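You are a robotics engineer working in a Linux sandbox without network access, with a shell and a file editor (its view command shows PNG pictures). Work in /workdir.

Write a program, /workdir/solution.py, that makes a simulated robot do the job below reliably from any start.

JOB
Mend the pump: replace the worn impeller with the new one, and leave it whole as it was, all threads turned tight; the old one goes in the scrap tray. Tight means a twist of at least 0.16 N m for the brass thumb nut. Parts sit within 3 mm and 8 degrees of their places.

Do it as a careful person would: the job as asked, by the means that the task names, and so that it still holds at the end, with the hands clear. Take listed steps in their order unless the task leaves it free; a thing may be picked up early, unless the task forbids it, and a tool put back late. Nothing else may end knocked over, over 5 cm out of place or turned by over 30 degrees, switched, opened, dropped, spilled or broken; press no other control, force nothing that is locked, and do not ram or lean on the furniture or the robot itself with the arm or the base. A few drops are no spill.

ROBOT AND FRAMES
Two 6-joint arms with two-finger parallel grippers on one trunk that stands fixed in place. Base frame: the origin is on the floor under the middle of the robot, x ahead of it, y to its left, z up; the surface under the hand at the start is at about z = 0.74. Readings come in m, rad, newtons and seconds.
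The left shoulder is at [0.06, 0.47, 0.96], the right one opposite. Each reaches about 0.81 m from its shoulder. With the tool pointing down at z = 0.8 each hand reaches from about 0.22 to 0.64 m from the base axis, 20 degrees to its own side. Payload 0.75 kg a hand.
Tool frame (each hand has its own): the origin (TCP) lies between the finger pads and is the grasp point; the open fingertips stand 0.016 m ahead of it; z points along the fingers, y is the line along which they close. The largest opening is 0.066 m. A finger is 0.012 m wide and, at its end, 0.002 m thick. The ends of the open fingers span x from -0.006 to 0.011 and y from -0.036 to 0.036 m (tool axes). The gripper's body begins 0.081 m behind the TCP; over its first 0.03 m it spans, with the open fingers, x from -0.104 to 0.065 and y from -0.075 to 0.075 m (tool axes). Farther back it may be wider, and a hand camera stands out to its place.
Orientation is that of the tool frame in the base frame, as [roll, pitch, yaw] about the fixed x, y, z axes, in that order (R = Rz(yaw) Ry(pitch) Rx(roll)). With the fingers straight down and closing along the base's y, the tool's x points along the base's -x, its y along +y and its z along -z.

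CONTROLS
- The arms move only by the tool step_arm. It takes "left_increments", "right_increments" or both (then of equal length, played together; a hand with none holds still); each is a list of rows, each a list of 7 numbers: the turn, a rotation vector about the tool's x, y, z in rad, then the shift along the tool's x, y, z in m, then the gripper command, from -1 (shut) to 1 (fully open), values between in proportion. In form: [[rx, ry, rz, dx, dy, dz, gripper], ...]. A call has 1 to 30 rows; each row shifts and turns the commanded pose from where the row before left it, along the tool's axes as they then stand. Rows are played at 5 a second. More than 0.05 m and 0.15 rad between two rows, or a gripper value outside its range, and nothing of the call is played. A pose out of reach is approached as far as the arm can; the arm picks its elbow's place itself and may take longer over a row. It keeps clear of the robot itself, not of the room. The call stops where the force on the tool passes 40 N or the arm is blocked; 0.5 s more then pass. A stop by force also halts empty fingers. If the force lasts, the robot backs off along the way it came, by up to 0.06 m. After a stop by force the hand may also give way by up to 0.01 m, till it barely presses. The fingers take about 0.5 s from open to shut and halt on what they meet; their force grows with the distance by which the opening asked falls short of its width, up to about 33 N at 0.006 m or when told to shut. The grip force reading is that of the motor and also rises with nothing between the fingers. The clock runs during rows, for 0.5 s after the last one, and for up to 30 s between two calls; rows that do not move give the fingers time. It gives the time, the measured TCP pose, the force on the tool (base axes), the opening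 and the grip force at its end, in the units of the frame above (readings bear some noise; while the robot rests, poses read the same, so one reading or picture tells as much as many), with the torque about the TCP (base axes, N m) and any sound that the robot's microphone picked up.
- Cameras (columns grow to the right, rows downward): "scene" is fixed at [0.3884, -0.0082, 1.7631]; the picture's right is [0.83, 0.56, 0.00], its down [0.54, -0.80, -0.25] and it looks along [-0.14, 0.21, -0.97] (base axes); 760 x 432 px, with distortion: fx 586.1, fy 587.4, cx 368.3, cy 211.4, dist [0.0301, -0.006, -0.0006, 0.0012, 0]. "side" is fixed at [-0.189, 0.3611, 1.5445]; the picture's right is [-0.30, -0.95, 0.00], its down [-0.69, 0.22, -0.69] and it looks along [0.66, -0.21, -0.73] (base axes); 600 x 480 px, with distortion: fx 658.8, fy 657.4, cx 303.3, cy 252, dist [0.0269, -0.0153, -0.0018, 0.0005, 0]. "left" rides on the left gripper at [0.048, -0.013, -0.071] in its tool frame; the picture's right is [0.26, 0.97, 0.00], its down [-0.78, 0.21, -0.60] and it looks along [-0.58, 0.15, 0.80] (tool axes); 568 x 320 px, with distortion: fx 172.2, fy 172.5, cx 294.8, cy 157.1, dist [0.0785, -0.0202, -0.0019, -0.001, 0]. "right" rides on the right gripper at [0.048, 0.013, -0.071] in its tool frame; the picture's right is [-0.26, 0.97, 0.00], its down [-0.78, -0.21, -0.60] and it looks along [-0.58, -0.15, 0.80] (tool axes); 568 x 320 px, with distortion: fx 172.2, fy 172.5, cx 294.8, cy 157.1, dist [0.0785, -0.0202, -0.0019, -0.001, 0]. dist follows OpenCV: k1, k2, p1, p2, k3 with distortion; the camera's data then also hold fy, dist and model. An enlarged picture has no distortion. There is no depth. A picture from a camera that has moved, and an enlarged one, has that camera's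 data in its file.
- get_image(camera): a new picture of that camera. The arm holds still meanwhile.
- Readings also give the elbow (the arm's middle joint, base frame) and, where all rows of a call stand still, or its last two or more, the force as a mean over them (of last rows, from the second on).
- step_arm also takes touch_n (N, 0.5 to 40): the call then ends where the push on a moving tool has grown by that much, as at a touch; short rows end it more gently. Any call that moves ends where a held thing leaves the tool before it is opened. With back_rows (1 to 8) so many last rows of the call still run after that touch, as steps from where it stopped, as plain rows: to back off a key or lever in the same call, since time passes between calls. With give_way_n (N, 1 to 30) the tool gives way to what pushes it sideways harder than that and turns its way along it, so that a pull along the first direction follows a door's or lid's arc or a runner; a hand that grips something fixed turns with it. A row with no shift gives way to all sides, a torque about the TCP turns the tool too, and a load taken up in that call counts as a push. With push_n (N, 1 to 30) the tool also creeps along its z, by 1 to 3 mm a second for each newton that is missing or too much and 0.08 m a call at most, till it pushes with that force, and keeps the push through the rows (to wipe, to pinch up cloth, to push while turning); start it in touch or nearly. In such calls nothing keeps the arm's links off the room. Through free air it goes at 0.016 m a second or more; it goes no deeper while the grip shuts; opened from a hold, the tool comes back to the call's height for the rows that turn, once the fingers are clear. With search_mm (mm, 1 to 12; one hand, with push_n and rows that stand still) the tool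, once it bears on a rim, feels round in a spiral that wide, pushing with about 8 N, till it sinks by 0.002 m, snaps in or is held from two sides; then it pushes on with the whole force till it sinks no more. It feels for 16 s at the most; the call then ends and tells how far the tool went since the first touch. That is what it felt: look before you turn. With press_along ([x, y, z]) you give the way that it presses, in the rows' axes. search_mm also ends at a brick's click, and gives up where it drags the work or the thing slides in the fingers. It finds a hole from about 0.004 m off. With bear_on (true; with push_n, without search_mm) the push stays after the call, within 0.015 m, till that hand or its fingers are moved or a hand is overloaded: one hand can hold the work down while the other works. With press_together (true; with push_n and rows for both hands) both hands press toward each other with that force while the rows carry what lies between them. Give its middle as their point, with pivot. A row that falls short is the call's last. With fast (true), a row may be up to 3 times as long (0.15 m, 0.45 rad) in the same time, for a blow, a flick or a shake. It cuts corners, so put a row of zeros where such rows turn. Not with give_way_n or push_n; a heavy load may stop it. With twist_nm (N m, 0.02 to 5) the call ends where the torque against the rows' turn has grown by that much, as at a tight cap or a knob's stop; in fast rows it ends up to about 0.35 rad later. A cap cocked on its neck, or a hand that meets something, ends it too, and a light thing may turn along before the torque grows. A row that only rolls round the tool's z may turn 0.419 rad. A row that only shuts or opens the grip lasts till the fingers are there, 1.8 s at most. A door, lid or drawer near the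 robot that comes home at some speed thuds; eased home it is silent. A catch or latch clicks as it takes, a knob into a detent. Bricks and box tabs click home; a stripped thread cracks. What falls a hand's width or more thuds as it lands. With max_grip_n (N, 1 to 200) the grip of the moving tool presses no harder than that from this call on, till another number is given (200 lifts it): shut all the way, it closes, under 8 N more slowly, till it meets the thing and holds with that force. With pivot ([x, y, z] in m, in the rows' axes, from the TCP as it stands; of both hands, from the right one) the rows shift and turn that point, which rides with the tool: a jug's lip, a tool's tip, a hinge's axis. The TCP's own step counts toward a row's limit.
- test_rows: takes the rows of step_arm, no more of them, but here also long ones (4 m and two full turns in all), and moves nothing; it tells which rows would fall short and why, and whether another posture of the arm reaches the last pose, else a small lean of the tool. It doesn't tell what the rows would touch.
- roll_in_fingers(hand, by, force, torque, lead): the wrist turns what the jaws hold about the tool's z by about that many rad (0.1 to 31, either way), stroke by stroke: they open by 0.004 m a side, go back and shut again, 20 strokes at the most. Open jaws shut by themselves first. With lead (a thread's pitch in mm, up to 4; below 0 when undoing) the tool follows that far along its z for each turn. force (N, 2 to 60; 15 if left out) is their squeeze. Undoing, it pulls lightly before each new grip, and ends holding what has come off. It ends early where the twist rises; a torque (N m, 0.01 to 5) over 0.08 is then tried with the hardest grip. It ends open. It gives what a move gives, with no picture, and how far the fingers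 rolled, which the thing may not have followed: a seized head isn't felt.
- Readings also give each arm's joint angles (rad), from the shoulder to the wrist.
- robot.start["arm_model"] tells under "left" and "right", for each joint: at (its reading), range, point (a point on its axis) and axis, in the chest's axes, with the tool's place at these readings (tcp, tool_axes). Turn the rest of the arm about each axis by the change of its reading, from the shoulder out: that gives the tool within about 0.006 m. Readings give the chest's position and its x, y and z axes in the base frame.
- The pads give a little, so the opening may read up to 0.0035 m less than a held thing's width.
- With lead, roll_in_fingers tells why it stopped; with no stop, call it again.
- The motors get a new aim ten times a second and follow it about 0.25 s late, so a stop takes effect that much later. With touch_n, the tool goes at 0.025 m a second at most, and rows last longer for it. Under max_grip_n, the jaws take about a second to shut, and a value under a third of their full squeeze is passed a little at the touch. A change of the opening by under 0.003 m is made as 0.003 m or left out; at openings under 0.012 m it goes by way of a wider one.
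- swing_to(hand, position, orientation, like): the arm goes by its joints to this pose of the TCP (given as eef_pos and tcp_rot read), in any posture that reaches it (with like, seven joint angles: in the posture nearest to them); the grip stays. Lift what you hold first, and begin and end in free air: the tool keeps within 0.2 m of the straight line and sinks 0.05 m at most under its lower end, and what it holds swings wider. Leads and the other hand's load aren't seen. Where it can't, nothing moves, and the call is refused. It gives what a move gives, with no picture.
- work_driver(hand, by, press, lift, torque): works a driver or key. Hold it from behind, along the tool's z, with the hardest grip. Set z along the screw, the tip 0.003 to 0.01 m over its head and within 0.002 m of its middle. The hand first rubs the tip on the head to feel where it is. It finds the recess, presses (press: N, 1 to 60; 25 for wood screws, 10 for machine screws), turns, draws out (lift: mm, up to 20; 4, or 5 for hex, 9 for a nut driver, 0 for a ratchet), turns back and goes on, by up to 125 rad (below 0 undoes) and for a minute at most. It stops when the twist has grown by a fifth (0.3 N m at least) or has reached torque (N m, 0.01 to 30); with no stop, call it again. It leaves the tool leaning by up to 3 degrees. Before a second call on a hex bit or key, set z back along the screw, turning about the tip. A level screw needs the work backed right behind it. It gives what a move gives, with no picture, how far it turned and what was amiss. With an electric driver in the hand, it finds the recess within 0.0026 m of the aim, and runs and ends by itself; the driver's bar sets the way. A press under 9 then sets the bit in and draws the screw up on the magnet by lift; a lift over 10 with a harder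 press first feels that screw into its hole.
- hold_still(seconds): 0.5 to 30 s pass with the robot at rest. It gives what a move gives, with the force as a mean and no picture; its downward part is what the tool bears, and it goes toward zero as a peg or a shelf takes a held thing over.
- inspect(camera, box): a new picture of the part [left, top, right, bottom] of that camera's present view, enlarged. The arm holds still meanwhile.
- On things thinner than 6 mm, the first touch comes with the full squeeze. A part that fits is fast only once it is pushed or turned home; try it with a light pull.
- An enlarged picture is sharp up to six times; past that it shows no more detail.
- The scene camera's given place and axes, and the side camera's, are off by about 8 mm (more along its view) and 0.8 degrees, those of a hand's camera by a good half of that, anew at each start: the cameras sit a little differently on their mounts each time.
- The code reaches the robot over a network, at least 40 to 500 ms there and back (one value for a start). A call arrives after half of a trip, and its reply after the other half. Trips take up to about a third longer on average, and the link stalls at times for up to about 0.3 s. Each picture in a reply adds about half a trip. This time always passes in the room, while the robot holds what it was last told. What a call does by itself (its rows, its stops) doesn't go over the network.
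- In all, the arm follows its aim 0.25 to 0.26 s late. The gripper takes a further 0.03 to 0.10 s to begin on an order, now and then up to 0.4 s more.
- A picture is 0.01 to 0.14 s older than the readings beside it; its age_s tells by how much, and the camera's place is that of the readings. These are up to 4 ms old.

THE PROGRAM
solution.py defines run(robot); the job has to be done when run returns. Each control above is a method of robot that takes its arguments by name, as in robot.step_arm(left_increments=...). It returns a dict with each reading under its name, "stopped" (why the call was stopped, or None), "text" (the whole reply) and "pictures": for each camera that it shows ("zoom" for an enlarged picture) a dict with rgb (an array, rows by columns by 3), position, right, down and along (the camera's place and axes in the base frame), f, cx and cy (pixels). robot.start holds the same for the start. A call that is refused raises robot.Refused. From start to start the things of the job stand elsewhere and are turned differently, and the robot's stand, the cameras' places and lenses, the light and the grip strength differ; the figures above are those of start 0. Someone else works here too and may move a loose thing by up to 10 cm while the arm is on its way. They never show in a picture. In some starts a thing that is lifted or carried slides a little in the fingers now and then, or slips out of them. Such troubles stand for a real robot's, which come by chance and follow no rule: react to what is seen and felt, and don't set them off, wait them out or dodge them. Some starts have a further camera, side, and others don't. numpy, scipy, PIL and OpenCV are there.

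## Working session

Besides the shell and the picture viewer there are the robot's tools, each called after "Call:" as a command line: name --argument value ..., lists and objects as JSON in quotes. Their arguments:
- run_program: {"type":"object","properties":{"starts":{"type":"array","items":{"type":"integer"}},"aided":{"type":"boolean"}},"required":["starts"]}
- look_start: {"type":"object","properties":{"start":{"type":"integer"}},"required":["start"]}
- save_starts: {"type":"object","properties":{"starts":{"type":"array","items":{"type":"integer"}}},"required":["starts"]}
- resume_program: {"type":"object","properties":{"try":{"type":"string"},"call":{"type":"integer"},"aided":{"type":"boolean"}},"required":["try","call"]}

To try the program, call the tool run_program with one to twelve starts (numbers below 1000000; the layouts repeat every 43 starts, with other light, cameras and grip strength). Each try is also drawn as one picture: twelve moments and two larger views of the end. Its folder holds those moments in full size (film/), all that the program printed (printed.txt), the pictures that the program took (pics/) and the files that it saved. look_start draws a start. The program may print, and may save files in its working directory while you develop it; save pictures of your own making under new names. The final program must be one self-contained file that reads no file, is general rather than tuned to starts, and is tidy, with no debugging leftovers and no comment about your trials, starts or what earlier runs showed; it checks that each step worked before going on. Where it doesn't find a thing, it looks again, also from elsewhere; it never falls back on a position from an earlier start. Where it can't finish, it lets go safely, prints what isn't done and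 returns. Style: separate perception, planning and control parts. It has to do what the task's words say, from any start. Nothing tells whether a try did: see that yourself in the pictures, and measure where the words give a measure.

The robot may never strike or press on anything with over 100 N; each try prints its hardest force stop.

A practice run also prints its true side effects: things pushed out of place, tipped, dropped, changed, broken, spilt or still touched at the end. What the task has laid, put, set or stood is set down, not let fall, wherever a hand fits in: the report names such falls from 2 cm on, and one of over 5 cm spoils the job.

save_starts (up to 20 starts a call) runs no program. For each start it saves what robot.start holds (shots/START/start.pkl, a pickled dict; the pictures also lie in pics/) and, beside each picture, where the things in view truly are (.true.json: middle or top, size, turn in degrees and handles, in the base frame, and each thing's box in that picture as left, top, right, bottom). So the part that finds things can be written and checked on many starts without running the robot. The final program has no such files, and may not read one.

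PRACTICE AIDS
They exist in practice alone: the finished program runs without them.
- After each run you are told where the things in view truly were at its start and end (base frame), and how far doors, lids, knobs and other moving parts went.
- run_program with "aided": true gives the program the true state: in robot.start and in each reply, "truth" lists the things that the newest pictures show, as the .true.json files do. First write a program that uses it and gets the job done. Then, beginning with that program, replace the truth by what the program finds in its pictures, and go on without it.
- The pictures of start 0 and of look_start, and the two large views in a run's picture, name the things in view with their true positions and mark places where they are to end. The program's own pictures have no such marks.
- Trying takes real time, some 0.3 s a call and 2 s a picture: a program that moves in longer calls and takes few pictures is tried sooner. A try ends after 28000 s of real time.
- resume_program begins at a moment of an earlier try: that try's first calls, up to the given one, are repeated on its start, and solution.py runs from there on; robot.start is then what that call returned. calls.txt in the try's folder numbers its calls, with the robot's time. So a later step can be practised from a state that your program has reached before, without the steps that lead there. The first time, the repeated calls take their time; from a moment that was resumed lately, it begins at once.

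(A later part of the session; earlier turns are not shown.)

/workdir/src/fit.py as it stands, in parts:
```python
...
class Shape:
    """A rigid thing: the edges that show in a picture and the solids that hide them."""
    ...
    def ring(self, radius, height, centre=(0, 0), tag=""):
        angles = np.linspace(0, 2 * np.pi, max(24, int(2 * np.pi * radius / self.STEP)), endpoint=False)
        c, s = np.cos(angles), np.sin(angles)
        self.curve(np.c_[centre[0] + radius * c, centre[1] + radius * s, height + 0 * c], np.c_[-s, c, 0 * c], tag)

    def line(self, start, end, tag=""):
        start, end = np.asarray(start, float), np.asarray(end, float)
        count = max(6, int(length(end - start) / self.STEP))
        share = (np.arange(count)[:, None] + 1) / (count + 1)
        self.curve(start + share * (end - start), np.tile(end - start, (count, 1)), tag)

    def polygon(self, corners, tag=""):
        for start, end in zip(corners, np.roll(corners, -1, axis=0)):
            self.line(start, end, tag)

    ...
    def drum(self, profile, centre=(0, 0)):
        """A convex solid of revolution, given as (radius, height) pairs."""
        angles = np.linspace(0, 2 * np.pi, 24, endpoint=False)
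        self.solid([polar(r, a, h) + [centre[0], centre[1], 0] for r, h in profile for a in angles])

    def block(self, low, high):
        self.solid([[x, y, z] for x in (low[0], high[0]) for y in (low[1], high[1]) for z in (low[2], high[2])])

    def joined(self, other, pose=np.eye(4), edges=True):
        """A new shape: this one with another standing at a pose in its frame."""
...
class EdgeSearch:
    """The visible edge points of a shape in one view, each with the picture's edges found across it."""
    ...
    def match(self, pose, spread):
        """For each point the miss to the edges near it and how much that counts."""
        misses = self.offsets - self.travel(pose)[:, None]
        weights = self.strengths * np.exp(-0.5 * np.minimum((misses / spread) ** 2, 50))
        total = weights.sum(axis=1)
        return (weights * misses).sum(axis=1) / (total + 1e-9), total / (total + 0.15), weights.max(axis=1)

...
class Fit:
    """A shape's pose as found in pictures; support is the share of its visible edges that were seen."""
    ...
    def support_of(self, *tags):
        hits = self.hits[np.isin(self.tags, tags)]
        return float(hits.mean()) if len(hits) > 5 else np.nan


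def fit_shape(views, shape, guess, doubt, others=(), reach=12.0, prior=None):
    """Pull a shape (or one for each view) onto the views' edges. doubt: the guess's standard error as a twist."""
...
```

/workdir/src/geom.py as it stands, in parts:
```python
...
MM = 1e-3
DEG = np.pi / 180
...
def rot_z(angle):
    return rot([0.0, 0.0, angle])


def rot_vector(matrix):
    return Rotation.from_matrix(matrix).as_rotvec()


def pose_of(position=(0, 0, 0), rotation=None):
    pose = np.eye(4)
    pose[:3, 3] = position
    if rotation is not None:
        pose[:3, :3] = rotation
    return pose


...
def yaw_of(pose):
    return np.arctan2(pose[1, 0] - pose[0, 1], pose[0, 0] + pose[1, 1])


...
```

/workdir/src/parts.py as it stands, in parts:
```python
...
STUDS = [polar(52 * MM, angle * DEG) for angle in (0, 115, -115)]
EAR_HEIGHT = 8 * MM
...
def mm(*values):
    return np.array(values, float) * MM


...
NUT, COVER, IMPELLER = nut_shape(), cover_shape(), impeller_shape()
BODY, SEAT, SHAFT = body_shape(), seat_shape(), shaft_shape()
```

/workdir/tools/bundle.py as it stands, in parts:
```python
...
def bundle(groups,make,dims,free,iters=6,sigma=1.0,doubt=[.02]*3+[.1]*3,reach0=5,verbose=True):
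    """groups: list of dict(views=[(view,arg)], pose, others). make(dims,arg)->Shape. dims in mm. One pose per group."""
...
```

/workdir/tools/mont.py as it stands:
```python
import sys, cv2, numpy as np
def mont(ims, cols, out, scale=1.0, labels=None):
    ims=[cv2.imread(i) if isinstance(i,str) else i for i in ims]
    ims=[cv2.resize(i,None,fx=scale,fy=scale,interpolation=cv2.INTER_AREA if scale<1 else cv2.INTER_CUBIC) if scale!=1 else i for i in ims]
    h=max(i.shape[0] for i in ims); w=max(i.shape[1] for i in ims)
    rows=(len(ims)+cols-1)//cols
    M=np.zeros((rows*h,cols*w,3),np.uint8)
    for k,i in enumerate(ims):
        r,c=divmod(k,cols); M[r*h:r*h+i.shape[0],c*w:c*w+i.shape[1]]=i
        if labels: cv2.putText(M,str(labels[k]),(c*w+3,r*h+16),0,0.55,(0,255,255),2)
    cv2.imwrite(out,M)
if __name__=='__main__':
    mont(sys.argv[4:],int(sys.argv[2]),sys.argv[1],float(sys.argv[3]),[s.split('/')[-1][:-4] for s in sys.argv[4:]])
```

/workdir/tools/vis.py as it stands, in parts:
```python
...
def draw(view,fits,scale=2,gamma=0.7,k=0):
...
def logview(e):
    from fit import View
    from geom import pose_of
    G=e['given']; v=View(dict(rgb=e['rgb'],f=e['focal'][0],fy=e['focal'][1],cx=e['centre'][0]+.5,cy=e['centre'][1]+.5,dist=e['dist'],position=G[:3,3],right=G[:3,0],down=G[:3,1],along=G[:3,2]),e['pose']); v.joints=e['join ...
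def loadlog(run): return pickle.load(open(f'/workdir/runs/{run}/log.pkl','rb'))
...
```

Call:
run_program --starts '[0,1,2,3,4,5,6,8,10,17,18,21]' --aided true

```text
start 0: the program ran to its end; ended at 38 s after 10 calls; force stops 0; side effects: none; picture: runs/020_start0/film.png
truly, at the start (base frame, m): new impeller middle [0.358, 0.352, 0.754], turned -27.0 degrees; black pump cover middle [0.265, 0.265, 0.872], turned -45.0 degrees; brass thumb nut middle [0.305, 0.305, 0.868], turned -45.0 degrees; brass thumb nut middle [0.219, 0.286, 0.868], turned -45.0 degrees; brass thumb nut middle [0.286, 0.219, 0.868], turned -45.0 degrees; worn impeller middle [0.268, 0.268, 0.861], turned -45.0 degrees; pump scrap top [0.487, 0.063, 0.744], turned -45.0 degrees; spa pump leaflet middle [0.53, 0.417, 0.873], turned -51.0 degrees; scrap tray middle [0.487, 0.063, 0.757], turned -45.0 degrees
truly, at the end (base frame, m): new impeller middle [0.358, 0.352, 0.754], turned -27.0 degrees; black pump cover middle [0.265, 0.265, 0.872], turned -45.0 degrees; brass thumb nut middle [0.305, 0.305, 0.868], turned -45.0 degrees; brass thumb nut middle [0.219, 0.286, 0.868], turned -45.0 degrees; brass thumb nut middle [0.286, 0.219, 0.868], turned -45.0 degrees; worn impeller middle [0.268, 0.268, 0.861], turned -45.0 degrees; pump scrap top [0.487, 0.063, 0.744], turned -45.0 degrees; spa pump leaflet middle [0.53, 0.417, 0.873], turned -51.0 degrees

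start 1: the program ran to its end; ended at 33 s after 9 calls; force stops 0; side effects: none; picture: runs/020_start1/film.png
truly, at the start (base frame, m): new impeller middle [0.533, 0.181, 0.754], turned 74.0 degrees; black pump cover middle [0.374, 0.15, 0.872], turned -90.0 degrees; brass thumb nut middle [0.431, 0.15, 0.868], turned -90.0 degrees; brass thumb nut middle [0.357, 0.197, 0.868], turned -90.0 degrees; brass thumb nut middle [0.357, 0.103, 0.868], turned -90.0 degrees; worn impeller middle [0.379, 0.15, 0.861], turned -90.0 degrees; pump scrap top [0.389, -0.15, 0.744], turned -90.0 degrees; scrap tray middle [0.389, -0.15, 0.757], turned -90.0 degrees
truly, at the end (base frame, m): new impeller middle [0.533, 0.181, 0.754], turned 74.0 degrees; black pump cover middle [0.374, 0.15, 0.872], turned -90.0 degrees; brass thumb nut middle [0.431, 0.15, 0.868], turned -90.0 degrees; brass thumb nut middle [0.357, 0.197, 0.868], turned -90.0 degrees; brass thumb nut middle [0.357, 0.103, 0.868], turned -90.0 degrees; worn impeller middle [0.379, 0.15, 0.861], turned -90.0 degrees; pump scrap top [0.389, -0.15, 0.744], turned -90.0 degrees; scrap tray middle [0.389, -0.15, 0.757], turned -90.0 degrees

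start 2: the program ran to its end; ended at 33 s after 10 calls; force stops 0; side effects: none; picture: runs/020_start2/film.png
truly, at the start (base frame, m): new impeller middle [0.493, -0.055, 0.754], turned 81.0 degrees; black pump cover middle [0.424, 0.1, 0.872], turned -90.0 degrees; brass thumb nut middle [0.481, 0.1, 0.868], turned -90.0 degrees; brass thumb nut middle [0.407, 0.147, 0.868], turned -90.0 degrees; brass thumb nut middle [0.407, 0.053, 0.868], turned -90.0 degrees; worn impeller middle [0.429, 0.1, 0.861], turned -90.0 degrees; pump scrap top [0.439, -0.2, 0.744], turned -90.0 degrees; spa pump leaflet middle [0.623, 0.225, 0.873], turned -87.0 degrees; scrap tray middle [0.439, -0.2, 0.757], turned -90.0 degrees
truly, at the end (base frame, m): new impeller middle [0.493, -0.055, 0.754], turned 81.0 degrees; black pump cover middle [0.424, 0.1, 0.872], turned -90.0 degrees; brass thumb nut middle [0.481, 0.1, 0.868], turned -90.0 degrees; brass thumb nut middle [0.407, 0.147, 0.868], turned -90.0 degrees; brass thumb nut middle [0.407, 0.053, 0.868], turned -90.0 degrees; worn impeller middle [0.429, 0.1, 0.861], turned -90.0 degrees; pump scrap top [0.439, -0.2, 0.744], turned -90.0 degrees; scrap tray middle [0.439, -0.2, 0.757], turned -90.0 degrees

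start 3: the program ran to its end; ended at 33 s after 10 calls; force stops 0; side effects: none; picture: runs/020_start3/film.png
truly, at the start (base frame, m): new impeller middle [0.591, 0.139, 0.754], turned 136.0 degrees; black pump cover middle [0.374, -0.05, 0.872], turned -90.0 degrees; brass thumb nut middle [0.431, -0.05, 0.868], turned -90.0 degrees; brass thumb nut middle [0.357, -0.003, 0.868], turned -90.0 degrees; brass thumb nut middle [0.357, -0.097, 0.868], turned -90.0 degrees; worn impeller middle [0.379, -0.05, 0.861], turned -90.0 degrees; pump scrap top [0.389, -0.35, 0.744], turned -90.0 degrees; scrap tray middle [0.389, -0.35, 0.757], turned -90.0 degrees; spa pump leaflet middle [0.695, -0.163, 0.873], turned -101.0 degrees
truly, at the end (base frame, m): new impeller middle [0.591, 0.139, 0.754], turned 136.0 degrees; black pump cover middle [0.374, -0.05, 0.872], turned -90.0 degrees; brass thumb nut middle [0.431, -0.05, 0.868], turned -90.0 degrees; brass thumb nut middle [0.357, -0.003, 0.868], turned -90.0 degrees; brass thumb nut middle [0.357, -0.097, 0.868], turned -90.0 degrees; worn impeller middle [0.379, -0.05, 0.861], turned -90.0 degrees; pump scrap top [0.389, -0.35, 0.744], turned -90.0 degrees; scrap tray middle [0.389, -0.35, 0.757], turned -90.0 degrees

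start 4: the program ran to its end; ended at 31 s after 10 calls; force stops 0; side effects: none; picture: runs/020_start4/film.png
truly, at the start (base frame, m): new impeller middle [0.28, 0.141, 0.754], turned 60.0 degrees; black pump cover middle [0.374, 0.0, 0.872], turned -90.0 degrees; brass thumb nut middle [0.431, 0.0, 0.868], turned -90.0 degrees; brass thumb nut middle [0.357, 0.047, 0.868], turned -90.0 degrees; brass thumb nut middle [0.357, -0.047, 0.868], turned -90.0 degrees; worn impeller middle [0.379, 0.0, 0.861], turned -90.0 degrees; pump scrap top [0.389, -0.3, 0.744], turned -90.0 degrees; scrap tray middle [0.389, -0.3, 0.757], turned -90.0 degrees; spa pump leaflet middle [0.704, -0.12, 0.873], turned -93.0 degrees
truly, at the end (base frame, m): new impeller middle [0.28, 0.141, 0.754], turned 60.0 degrees; black pump cover middle [0.374, 0.0, 0.872], turned -90.0 degrees; brass thumb nut middle [0.431, 0.0, 0.868], turned -90.0 degrees; brass thumb nut middle [0.357, 0.047, 0.868], turned -90.0 degrees; brass thumb nut middle [0.357, -0.047, 0.868], turned -90.0 degrees; worn impeller middle [0.379, 0.0, 0.861], turned -90.0 degrees; pump scrap top [0.389, -0.3, 0.744], turned -90.0 degrees; scrap tray middle [0.389, -0.3, 0.757], turned -90.0 degrees

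start 5: the program ran to its end; ended at 37 s after 10 calls; force stops 0; side effects: none; picture: runs/020_start5/film.png
truly, at the start (base frame, m): new impeller middle [0.455, 0.153, 0.754], turned 44.0 degrees; black pump cover middle [0.424, 0.0, 0.872], turned -90.0 degrees; brass thumb nut middle [0.481, 0.0, 0.868], turned -90.0 degrees; brass thumb nut middle [0.407, 0.047, 0.868], turned -90.0 degrees; brass thumb nut middle [0.407, -0.047, 0.868], turned -90.0 degrees; worn impeller middle [0.429, 0.0, 0.861], turned -90.0 degrees; pump scrap top [0.439, -0.3, 0.744], turned -90.0 degrees; scrap tray middle [0.439, -0.3, 0.757], turned -90.0 degrees
truly, at the end (base frame, m): new impeller middle [0.455, 0.153, 0.754], turned 44.0 degrees; black pump cover middle [0.424, 0.0, 0.872], turned -90.0 degrees; brass thumb nut middle [0.481, 0.0, 0.868], turned -90.0 degrees; brass thumb nut middle [0.407, 0.047, 0.868], turned -90.0 degrees; brass thumb nut middle [0.407, -0.047, 0.868], turned -90.0 degrees; worn impeller middle [0.429, 0.0, 0.861], turned -90.0 degrees; pump scrap top [0.439, -0.3, 0.744], turned -90.0 degrees; scrap tray middle [0.439, -0.3, 0.757], turned -90.0 degrees

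start 6: the program ran to its end; ended at 34 s after 10 calls; force stops 0; side effects: none; picture: runs/020_start6/film.png
truly, at the start (base frame, m): new impeller middle [0.547, 0.23, 0.754], turned 109.0 degrees; black pump cover middle [0.424, 0.1, 0.872], turned -90.0 degrees; brass thumb nut middle [0.481, 0.1, 0.868], turned -90.0 degrees; brass thumb nut middle [0.407, 0.147, 0.868], turned -90.0 degrees; brass thumb nut middle [0.407, 0.053, 0.868], turned -90.0 degrees; worn impeller middle [0.429, 0.1, 0.861], turned -90.0 degrees; pump scrap top [0.439, -0.2, 0.744], turned -90.0 degrees; scrap tray middle [0.439, -0.2, 0.757], turned -90.0 degrees
truly, at the end (base frame, m): new impeller middle [0.547, 0.23, 0.754], turned 109.0 degrees; black pump cover middle [0.424, 0.1, 0.872], turned -90.0 degrees; brass thumb nut middle [0.481, 0.1, 0.868], turned -90.0 degrees; brass thumb nut middle [0.407, 0.147, 0.868], turned -90.0 degrees; brass thumb nut middle [0.407, 0.053, 0.868], turned -90.0 degrees; worn impeller middle [0.429, 0.1, 0.861], turned -90.0 degrees; pump scrap top [0.439, -0.2, 0.744], turned -90.0 degrees; scrap tray middle [0.439, -0.2, 0.757], turned -90.0 degrees

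start 8: the program ran to its end; ended at 33 s after 9 calls; force stops 0; side effects: none; picture: runs/020_start8/film.png
truly, at the start (base frame, m): new impeller middle [0.523, 0.222, 0.754], turned -151.0 degrees; black pump cover middle [0.374, 0.15, 0.872], turned -90.0 degrees; brass thumb nut middle [0.431, 0.15, 0.868], turned -90.0 degrees; brass thumb nut middle [0.357, 0.197, 0.868], turned -90.0 degrees; brass thumb nut middle [0.357, 0.103, 0.868], turned -90.0 degrees; worn impeller middle [0.379, 0.15, 0.861], turned -90.0 degrees; pump scrap top [0.389, -0.15, 0.744], turned -90.0 degrees; scrap tray middle [0.389, -0.15, 0.757], turned -90.0 degrees
truly, at the end (base frame, m): new impeller middle [0.523, 0.222, 0.754], turned -151.0 degrees; black pump cover middle [0.374, 0.15, 0.872], turned -90.0 degrees; brass thumb nut middle [0.431, 0.15, 0.868], turned -90.0 degrees; brass thumb nut middle [0.357, 0.197, 0.868], turned -90.0 degrees; brass thumb nut middle [0.357, 0.103, 0.868], turned -90.0 degrees; worn impeller middle [0.379, 0.15, 0.861], turned -90.0 degrees; pump scrap top [0.389, -0.15, 0.744], turned -90.0 degrees; scrap tray middle [0.389, -0.15, 0.757], turned -90.0 degrees

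start 10: the program ran to its end; ended at 31 s after 9 calls; force stops 0; side effects: none; picture: runs/020_start10/film.png
truly, at the start (base frame, m): new impeller middle [0.568, 0.191, 0.754], turned 165.0 degrees; black pump cover middle [0.374, -0.05, 0.872], turned -90.0 degrees; brass thumb nut middle [0.431, -0.05, 0.868], turned -90.0 degrees; brass thumb nut middle [0.357, -0.003, 0.868], turned -90.0 degrees; brass thumb nut middle [0.357, -0.097, 0.868], turned -90.0 degrees; pump scrap top [0.389, -0.35, 0.744], turned -90.0 degrees; scrap tray middle [0.389, -0.35, 0.757], turned -90.0 degrees; spa pump leaflet middle [0.584, -0.173, 0.873], turned -94.0 degrees
truly, at the end (base frame, m): new impeller middle [0.568, 0.191, 0.754], turned 165.0 degrees; black pump cover middle [0.374, -0.05, 0.872], turned -90.0 degrees; brass thumb nut middle [0.431, -0.05, 0.868], turned -90.0 degrees; brass thumb nut middle [0.357, -0.003, 0.868], turned -90.0 degrees; brass thumb nut middle [0.357, -0.097, 0.868], turned -90.0 degrees; pump scrap top [0.389, -0.35, 0.744], turned -90.0 degrees; scrap tray middle [0.389, -0.35, 0.757], turned -90.0 degrees; spa pump leaflet middle [0.584, -0.173, 0.873], turned -94.0 degrees

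start 17: the program ran to its end; ended at 34 s after 10 calls; force stops 0; side effects: none; picture: runs/020_start17/film.png
truly, at the start (base frame, m): new impeller middle [0.408, -0.185, 0.754], turned -166.0 degrees; black pump cover middle [0.374, -0.05, 0.872], turned -90.0 degrees; brass thumb nut middle [0.431, -0.05, 0.868], turned -90.0 degrees; brass thumb nut middle [0.357, -0.003, 0.868], turned -90.0 degrees; brass thumb nut middle [0.357, -0.097, 0.868], turned -90.0 degrees; worn impeller middle [0.379, -0.05, 0.861], turned -90.0 degrees; pump scrap top [0.389, -0.35, 0.744], turned -90.0 degrees; scrap tray middle [0.389, -0.35, 0.757], turned -90.0 degrees
truly, at the end (base frame, m): new impeller middle [0.408, -0.185, 0.754], turned -166.0 degrees; black pump cover middle [0.374, -0.05, 0.872], turned -90.0 degrees; brass thumb nut middle [0.431, -0.05, 0.868], turned -90.0 degrees; brass thumb nut middle [0.357, -0.003, 0.868], turned -90.0 degrees; brass thumb nut middle [0.357, -0.097, 0.868], turned -90.0 degrees; worn impeller middle [0.379, -0.05, 0.861], turned -90.0 degrees; pump scrap top [0.389, -0.35, 0.744], turned -90.0 degrees; scrap tray middle [0.389, -0.35, 0.757], turned -90.0 degrees

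start 18: the program ran to its end; ended at 33 s after 10 calls; force stops 0; side effects: none; picture: runs/020_start18/film.png
truly, at the start (base frame, m): new impeller middle [0.261, 0.086, 0.754], turned -108.0 degrees; black pump cover middle [0.374, -0.05, 0.872], turned -90.0 degrees; brass thumb nut middle [0.431, -0.05, 0.868], turned -90.0 degrees; brass thumb nut middle [0.357, -0.003, 0.868], turned -90.0 degrees; brass thumb nut middle [0.357, -0.097, 0.868], turned -90.0 degrees; worn impeller middle [0.379, -0.05, 0.861], turned -90.0 degrees; pump scrap top [0.389, -0.35, 0.744], turned -90.0 degrees; spa pump leaflet middle [0.592, -0.006, 0.873], turned -90.0 degrees; scrap tray middle [0.389, -0.35, 0.757], turned -90.0 degrees
truly, at the end (base frame, m): new impeller middle [0.261, 0.086, 0.754], turned -108.0 degrees; black pump cover middle [0.374, -0.05, 0.872], turned -90.0 degrees; brass thumb nut middle [0.431, -0.05, 0.868], turned -90.0 degrees; brass thumb nut middle [0.357, -0.003, 0.868], turned -90.0 degrees; brass thumb nut middle [0.357, -0.097, 0.868], turned -90.0 degrees; worn impeller middle [0.379, -0.05, 0.861], turned -90.0 degrees; pump scrap top [0.389, -0.35, 0.744], turned -90.0 degrees; scrap tray middle [0.389, -0.35, 0.757], turned -90.0 degrees

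start 21: the program ran to its end; ended at 34 s after 10 calls; force stops 0; side effects: none; picture: runs/020_start21/film.png
truly, at the start (base frame, m): new impeller middle [0.229, 0.04, 0.754], turned 165.0 degrees; black pump cover middle [0.374, 0.0, 0.872], turned -90.0 degrees; brass thumb nut middle [0.431, 0.0, 0.868], turned -90.0 degrees; brass thumb nut middle [0.357, 0.047, 0.868], turned -90.0 degrees; brass thumb nut middle [0.357, -0.047, 0.868], turned -90.0 degrees; worn impeller middle [0.379, 0.0, 0.861], turned -90.0 degrees; pump scrap top [0.389, -0.3, 0.744], turned -90.0 degrees; scrap tray middle [0.389, -0.3, 0.757], turned -90.0 degrees; spa pump leaflet middle [0.63, 0.056, 0.873], turned -85.0 degrees
truly, at the end (base frame, m): new impeller middle [0.229, 0.04, 0.754], turned 165.0 degrees; black pump cover middle [0.374, 0.0, 0.872], turned -90.0 degrees; brass thumb nut middle [0.431, 0.0, 0.868], turned -90.0 degrees; brass thumb nut middle [0.357, 0.047, 0.868], turned -90.0 degrees; brass thumb nut middle [0.357, -0.047, 0.868], turned -90.0 degrees; worn impeller middle [0.379, 0.0, 0.861], turned -90.0 degrees; pump scrap top [0.389, -0.3, 0.744], turned -90.0 degrees; scrap tray middle [0.389, -0.3, 0.757], turned -90.0 degrees
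```

```bash
cd /workdir && for s in 0 1 2 3 4 5 6 8 10 17 18 21; do echo -n "$s: "; grep -v '^ t ' runs/020_start$s/log.txt | sed 's/np.float64//g; s/array//g' | cut -c1-170; done; python - <<'E'
import sys; sys.path.insert(0,'tools')
from vis import *
ims=[];lab=[]
for s in (0,1,2,3,4,5,6,8,10,17,18,21):
    L=loadlog(f'020_start{s}')['log']
    ims.append([e for e in L if e['tag']=='scene'][0]['rgb'][:,:,::-1].copy()); lab.append(s)
mont(ims,4,'tmp/m.png',.5,lab)
E
```

```text
0: scene search 5.5 [((0.64), ([0.28 , 0.268]), 45), ((0.46), ([0.568, 0.244]), 75), ((0.42), ([0.496, 0.364]), 75)]
  zoom 0.72 support 0.67 [0.2785 0.2654 0.8496] [-1.46 -1.05 44.39] [0.06 0.14 0.48 0.06 0.06 0.06]
side search 5.2 [((0.58), ([0.264, 0.268]), 45), ((0.41), ([0.584, 0.316]), 30), ((0.4), ([0.392, 0.116]), 75)]
  zoom 0.72 support 0.76 [0.2631 0.2723 0.844 ] [ 0.46 -0.12 44.61] [0.21 0.06 0.33 0.06 0.05 0.05]
1: scene search 4.1 [((0.72), ([0.376, 0.164]), 0), ((0.43), ([ 0.624, -0.012]), 45), ((0.38), ([0.68 , 0.116]), 90)]
  zoom 0.75 support 0.69 [0.3738 0.1619 0.8389] [0.96 0.29 0.18] [0.09 0.04 0.5  0.07 0.05 0.06]
side search 5.0 [((0.66), ([0.384, 0.148]), 0), ((0.39), ([ 0.632, -0.052]), 0), ((0.38), ([0.368, 0.036]), -45)]
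  zoom 0.69 support 0.78 [0.3814 0.1399 0.853 ] [-0.07 -0.21  0.  ] [0.08 0.35 0.34 0.07 0.04 0.06]
2: scene search 5.6 [((0.65), ([0.432, 0.092]), 0), ((0.43), ([0.56, 0.06]), -45), ((0.43), ([ 0.456, -0.212]), -90)]
  zoom 0.73 support 0.67 [0.43   0.0908 0.8351] [-0.35 -0.48  0.89] [0.04 0.1  0.52 0.08 0.04 0.06]
side search 5.1 [((0.61), ([0.424, 0.092]), 0), ((0.43), ([0.648, 0.26 ]), 15), ((0.43), ([0.448, 0.116]), 15)]
  zoom 0.67 support 0.76 [0.4245 0.093  0.8424] [-0.04  0.75 -0.31] [0.27 0.27 0.25 0.06 0.04 0.06]
3: scene search 3.8 [((0.68), ([ 0.368, -0.052]), 0), ((0.44), ([ 0.76 , -0.044]), 75), ((0.42), ([ 0.728, -0.036]), 75)]
  zoom 0.74 support 0.72 [ 0.3648 -0.0527  0.8369] [-0.01  0.24 -0.11] [0.13 0.1  0.51 0.09 0.05 0.06]
side search 5.3 [((0.43), ([ 0.368, -0.044]), 0), ((0.4), ([ 0.368, -0.188]), 45), ((0.39), ([ 0.664, -0.188]), -30)]
  zoom 0.46 support 0.52 [ 0.3681 -0.0484  0.8401] [0.12 0.34 0.07] [0.1  0.44 0.41 0.08 0.05 0.07]
4: scene search 6.0 [((0.71), ([ 0.376, -0.004]), 0), ((0.45), ([ 0.608, -0.244]), -60), ((0.4), ([ 0.632, -0.116]), -60)]
  zoom 0.67 support 0.63 [ 0.3789 -0.0023  0.8382] [-1.66 -0.05  0.28] [0.15 0.07 0.47 0.06 0.05 0.05]
side search 5.2 [((0.43), ([ 0.672, -0.14 ]), -15), ((0.41), ([ 0.696, -0.164]), -60), ((0.39), ([ 0.784, -0.06 ]), -75)]
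  zoom 0.22 support 0.26 [ 0.6601 -0.1315  0.8494] [  0.69  -2.49 -12.98] [0.33 0.51 0.38 0.07 0.08 0.1 ]
5: scene search 5.7 [((0.71), ([ 0.424, -0.02 ]), 0), ((0.41), ([ 0.672, -0.204]), 60), ((0.39), ([ 0.688, -0.076]), -75)]
  zoom 0.73 support 0.63 [ 0.4239 -0.0173  0.833 ] [-2.57  0.36 -0.49] [0.1  0.08 0.49 0.05 0.05 0.05]
side search 5.3 [((0.51), ([0.44 , 0.012]), 0), ((0.39), ([ 0.688, -0.204]), -15), ((0.36), ([0.712, 0.004]), 30)]
  zoom 0.52 support 0.58 [0.4355 0.0042 0.8512] [ 0.19 -0.35 -0.03] [0.11 0.57 0.56 0.08 0.04 0.07]
6: scene search 5.6 [((0.68), ([0.424, 0.092]), 0), ((0.44), ([ 0.648, -0.02 ]), -30), ((0.4), ([0.648, 0.012]), -45)]
  zoom 0.74 support 0.64 [0.4294 0.0951 0.8361] [-2.24 -0.06 -1.1 ] [0.12 0.11 0.53 0.07 0.05 0.06]
side search 5.1 [((0.4), ([0.616, 0.068]), 15), ((0.4), ([0.432, 0.14 ]), 75), ((0.38), ([0.728, 0.108]), -15)]
  zoom 0.24 support 0.27 [0.6203 0.0752 0.8462] [-0.47 -0.2  22.94] [0.38 0.47 0.46 0.1  0.06 0.09]
8: scene search 5.4 [((0.7), ([0.392, 0.148]), 0), ((0.46), ([0.648, 0.004]), -60), ((0.42), ([0.664, 0.14 ]), -45)]
  zoom 0.71 support 0.71 [0.3915 0.15   0.8409] [-0.15 -0.76 -0.06] [0.12 0.11 0.5  0.08 0.05 0.06]
side search 5.9 [((0.71), ([0.376, 0.156]), 0), ((0.41), ([0.384, 0.188]), 75), ((0.37), ([ 0.408, -0.052]), -30)]
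  zoom 0.72 support 0.73 [0.3749 0.1536 0.8373] [ 0.35 -0.14 -0.19] [0.08 0.29 0.5  0.07 0.04 0.05]
10: scene search 3.7 [((0.59), ([ 0.392, -0.068]), 0), ((0.38), ([ 0.472, -0.316]), 30), ((0.34), ([ 0.504, -0.18 ]), 90)]
  zoom 0.67 support 0.7 [ 0.3846 -0.0639  0.8572] [-0.27 -0.79 -0.95] [0.26 0.05 0.31 0.08 0.06 0.07]
side search 5.8 [((0.66), ([ 0.376, -0.044]), 0), ((0.39), ([ 0.36 , -0.012]), -15), ((0.38), ([ 0.384, -0.164]), 45)]
  zoom 0.73 support 0.73 [ 0.3765 -0.0469  0.8491] [ 0.24 -0.29 -0.2 ] [0.04 0.41 0.32 0.07 0.03 0.06]
17: scene search 3.9 [((0.74), ([ 0.392, -0.052]), 0), ((0.47), ([ 0.656, -0.188]), -30), ((0.43), ([ 0.64 , -0.052]), -60)]
  zoom 0.71 support 0.64 [ 0.391  -0.0529  0.8496] [-2.05 -0.31 -0.17] [0.16 0.07 0.47 0.05 0.05 0.05]
side search 5.2 [((0.68), ([ 0.384, -0.06 ]), 0), ((0.4), ([ 0.384, -0.188]), 90), ((0.38), ([ 0.368, -0.028]), -15)]
  zoom 0.73 support 0.74 [ 0.3844 -0.0535  0.8384] [-0.27 -0.08 -0.45] [0.03 0.4  0.32 0.07 0.03 0.06]
18: scene search 6.0 [((0.71), ([ 0.384, -0.06 ]), 0), ((0.46), ([ 0.512, -0.156]), -45), ((0.43), ([ 0.536, -0.012]), -60)]
  zoom 0.66 support 0.7 [ 0.3796 -0.0568  0.8591] [-0.14 -0.21 -0.19] [0.16 0.05 0.45 0.06 0.05 0.05]
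side search 5.1 [((0.58), ([ 0.384, -0.06 ]), 0), ((0.34), ([ 0.312, -0.1  ]), 0), ((0.32), ([0.488, 0.052]), -45)]
  zoom 0.69 support 0.73 [ 0.3863 -0.0583  0.848 ] [-0.23 -0.26 -0.12] [0.47 0.43 0.59 0.07 0.04 0.06]
21: scene search 5.5 [((0.66), ([0.36 , 0.012]), 0), ((0.46), ([ 0.536, -0.076]), -75), ((0.42), ([0.544, 0.068]), 75)]
  zoom 0.74 support 0.62 [0.3607 0.0135 0.8515] [-1.49  0.49 -0.07] [0.19 0.04 0.5  0.05 0.05 0.05]
side search 5.6 [((0.67), ([ 0.376, -0.012]), 0), ((0.37), ([ 0.4  , -0.108]), -60), ((0.35), ([ 0.376, -0.044]), 90)]
  zoom 0.69 support 0.76 [ 0.3767 -0.0123  0.8434] [-0.49  0.46 -0.21] [0.09 0.36 0.33 0.07 0.04 0.06]
```

View /workdir/tmp/m.png

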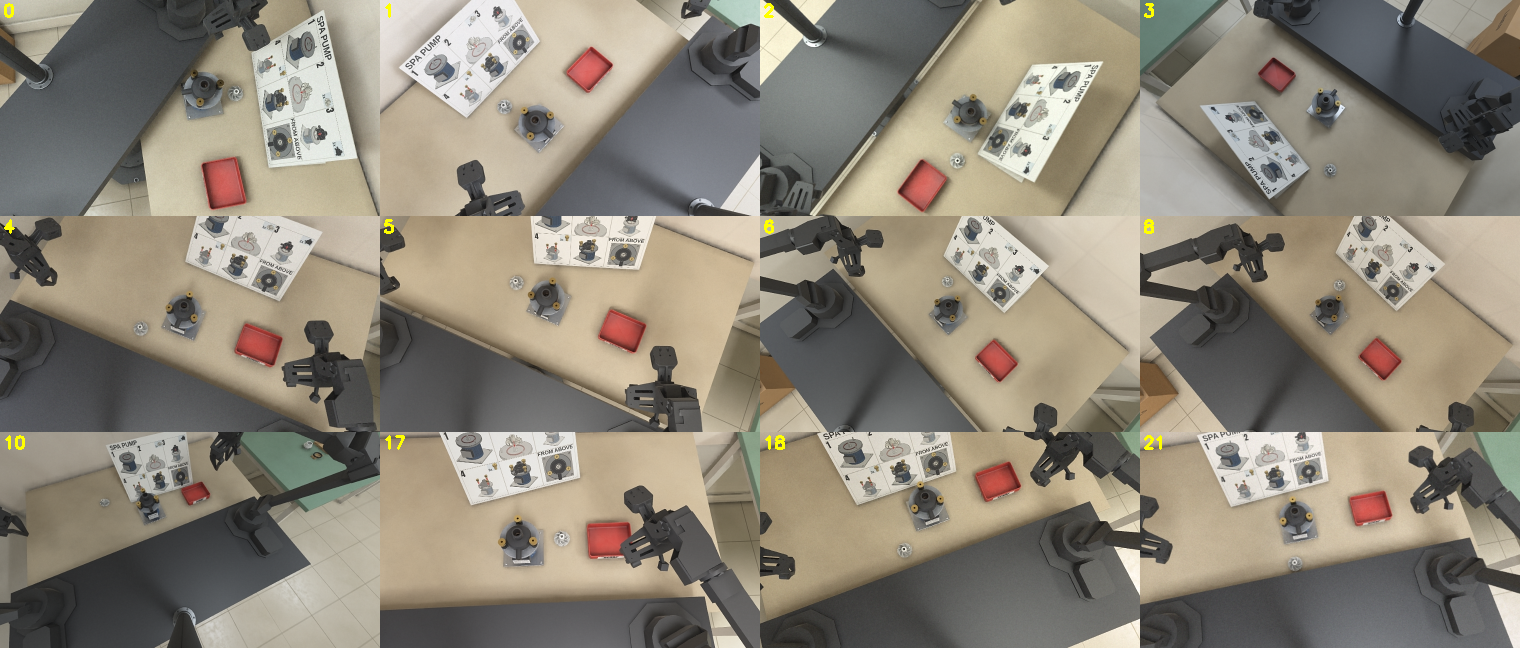

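```bash
cd /workdir && cat > tmp/g11.py <<'E'
import sys; sys.path.insert(0,'tools')
from vis import *
from find import *
PUMP=BODY.joined(COVER)
for st in STUDS: PUMP=PUMP.joined(NUT,pose_of(st+[0,0,EAR_HEIGHT]))
ims=[]
for s in (5,21,3,17):
    e=[e for e in loadlog(f'020_start{s}')['log'] if e['tag']=='scenezoom'][0]; v=logview(e)
    f=Fit(e['fit'],None,[EdgeSearch(v,PUMP,e['fit'],(),4)])
    print(s,{t:round(f.support_of(t),2) for t in set(f.tags)})
    ims.append(draw(v,[f],1.6)[:,280:950])
mont(ims,2,'tmp/a.png')
E
python tmp/g11.py
```

```text
5 {'flange': 0.49, 'bore': 0.82, 'spout': 0.82, 'foot': 0.6, 'neck': 0.68, 'dome': 0.69, 'inlet': 0.53, 'ear': 0.64, 'plate': 0.62, 'head': 0.74}
21 {'flange': 0.5, 'bore': 0.82, 'spout': 0.71, 'foot': 0.64, 'neck': 0.72, 'dome': 0.62, 'inlet': 0.61, 'ear': 0.59, 'shank': nan, 'plate': 0.61, 'head': 0.75}
3 {'flange': 0.72, 'bore': 0.95, 'spout': 0.87, 'foot': 0.65, 'neck': 0.77, 'dome': 0.8, 'inlet': 0.77, 'ear': 0.66, 'plate': 0.48, 'head': 0.85}
17 {'flange': 0.54, 'bore': 0.81, 'spout': 0.78, 'foot': 0.61, 'neck': 0.69, 'dome': 0.66, 'inlet': 0.59, 'ear': 0.64, 'shank': nan, 'plate': 0.61, 'head': 0.72}
```

View /workdir/tmp/a.png

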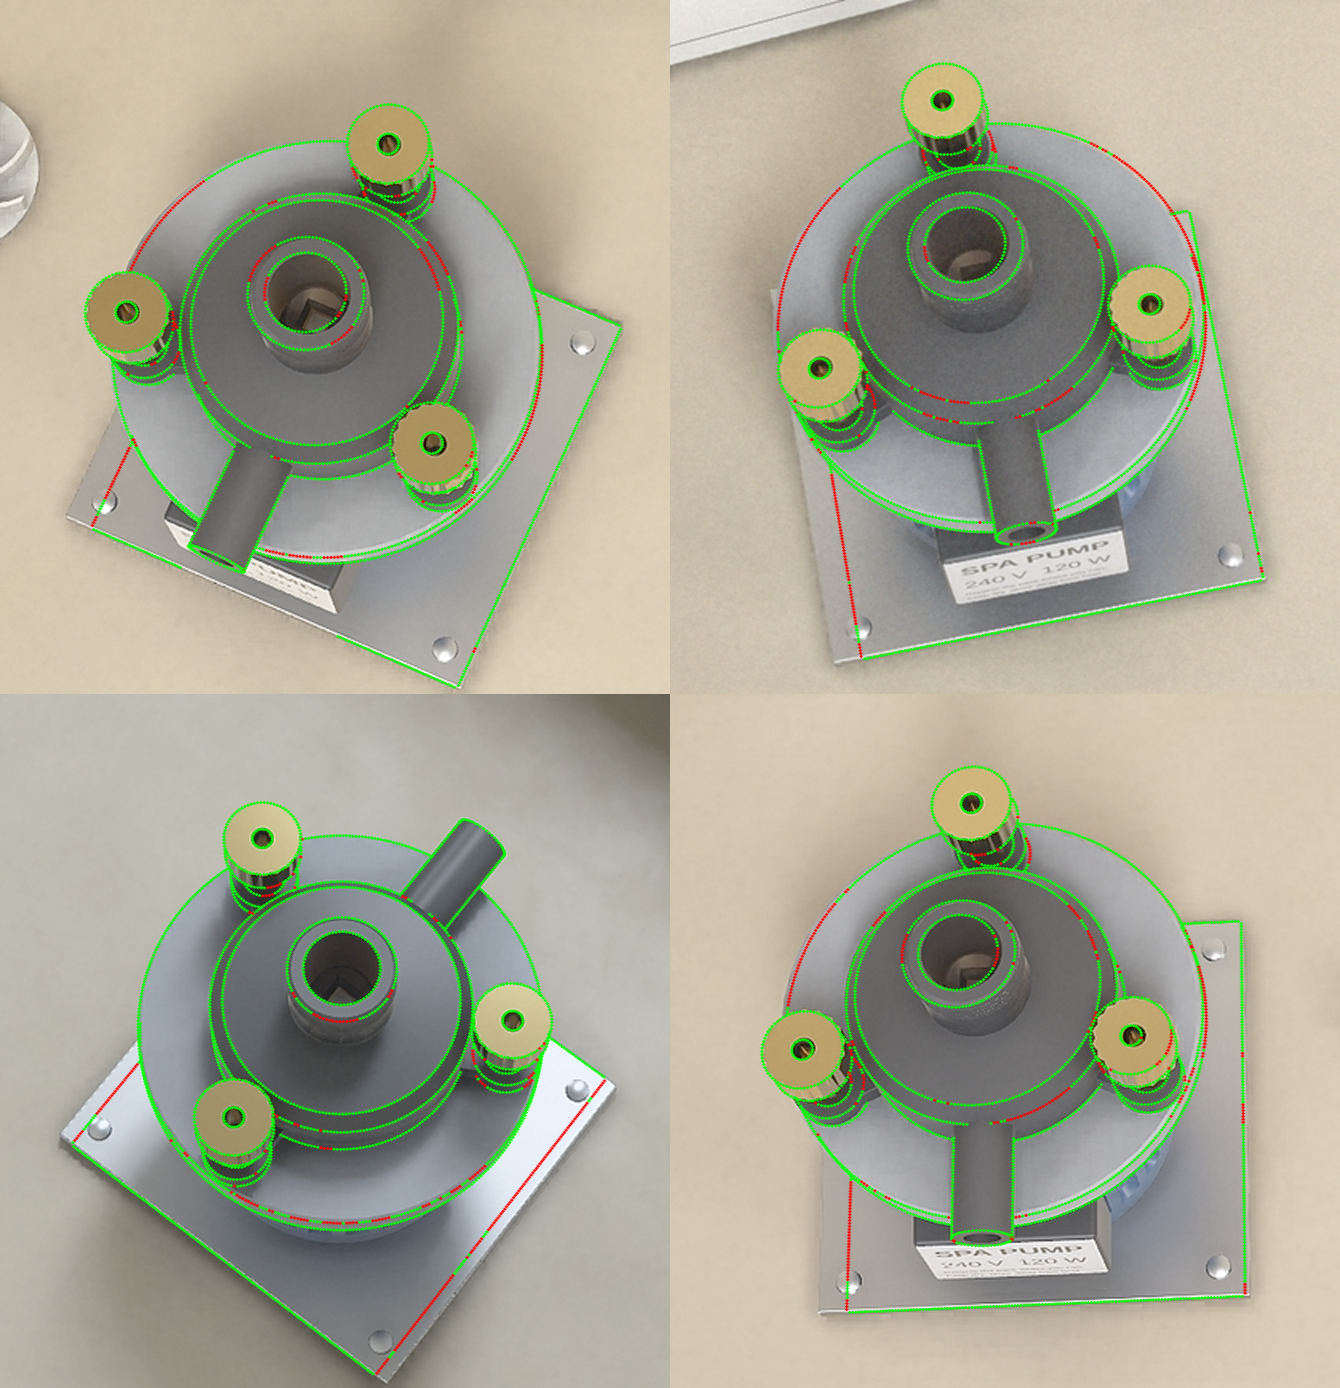

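```bash
cd /workdir && cat > tmp/g12.py <<'E'
import sys; sys.path.insert(0,'tools')
from bundle import *
from find import *
TOP=COVER
for st in STUDS: TOP=TOP.joined(NUT,pose_of(st+[0,0,EAR_HEIGHT]))
def make(d,arg):
    d={k:v*MM for k,v in d.items()}; S=Shape()
    S.ring(d['fr'],d['fz']); S.ring(d['fr'],d['fz2']); S.drum([(.062,0),(d['fr'],d['fz']),(d['fr'],d['fz2'])]); S.drum(mm((48, -10), (48, -100)))
    if arg:
        S.polygon(np.array([(d['bx'],d['by'],d['bz']),(-d['bx'],d['by'],d['bz']),(-d['bx'],-d['by'],d['bz']),(d['bx'],-d['by'],d['bz'])]))
        S.polygon(np.array([(d['jx'],d['jy'],d['jt']),(d['jx'],-d['jy'],d['jt']),(d['jx'],-d['jy'],d['jb']),(d['jx'],d['jy'],d['jb'])]))
    S.block([d['jx'],-d['jy'],d['jb']],[0,d['jy'],d['jt']])
    return S.joined(TOP)
dims=dict(fr=62.9,fz=-1.1,fz2=-10.2,bx=65,by=70,bz=-99.5,jx=-66,jy=28,jt=-36,jb=-70)
G=[]
for s in (0,1,2,3,4,5,6,8,10,17,18,21):
    for e in loadlog(f'020_start{s}')['log']:
        if e['tag'].endswith('zoom') and e['support']>.6:
            v=logview(e); f=fit_shape([v],make(dims,0),pose_of(e['fit'][:3,3],rot_z(yaw_of(e['fit']))),[8*MM]*3+[1*DEG]*3,reach=10); G.append(dict(views=[(v,1)],pose=f.pose,s=s,tag=e['tag']))
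import itertools
best=[]
for jx,jt in itertools.product((-60,-63,-66,-69),range(-50,-24,3)):
    S=Shape(); S.line(mm(jx,25,jt),mm(jx,-25,jt)); best.append((np.mean([np.mean(np.r_[0,EdgeSearch(g['views'][0][0],S,g['pose'],[(make(dims,0) if 0 else TOP,g['pose'],0)],4).match(g['pose'],2)[2]]) for g in G]),jx,jt))
print(sorted(best)[-4:]); dims['jx'],dims['jt']=max(best)[1:]
dims=bundle(G,make,dims,list(dims),reach0=12,iters=8)
print([(g['s'],(rot_vector(g['pose'][:3,:3])/DEG).round(1)[:2].tolist()) for g in G])
S=make(dims,1)
mont([draw(g['views'][0][0],[Fit(g['pose'],None,[EdgeSearch(g['views'][0][0],S,g['pose'],(),4)])],1.2)[:,150:750] for g in G if g['s']==10 or g['s']==21 and g['tag'][1]=='i'],3,'tmp/a.png')
E
python tmp/g12.py
```

```text
[(np.float64(0.5693931225454226), -63, -29), (np.float64(0.5848838940558652), -63, -38), (np.float64(0.5910404989816845), -60, -35), (np.float64(0.6145464322684316), -63, -41)]
rms 0.461 support 0.724 fr=62.88(0.01), fz=-1.09(0.02), fz2=-10.31(0.03), bx=64.76(0.01), by=69.77(0.01), bz=-99.43(0.04), jx=-61.96(0.02), jy=27.09(0.02), jt=-38.70(0.07), jb=-71.38(0.08)
[(0, [0.0, -0.5]), (0, [0.4, -0.1]), (1, [1.1, 0.3]), (1, [-0.1, -0.2]), (2, [-0.4, -0.5]), (2, [-0.0, 0.7]), (3, [-0.3, 0.2]), (4, [0.2, 0.0]), (5, [-0.5, 0.3]), (6, [-0.5, 0.1]), (8, [-0.3, -0.8]), (8, [0.4, -0.2]), (10, [-0.4, -0.8]), (10, [0.2, -0.3]), (17, [-0.1, -0.3]), (17, [-0.1, -0.1]), (18, [-0.0, -0.2]), (18, [-0.2, -0.3]), (21, [0.4, 0.5]), (21, [-0.5, 0.4])]
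```

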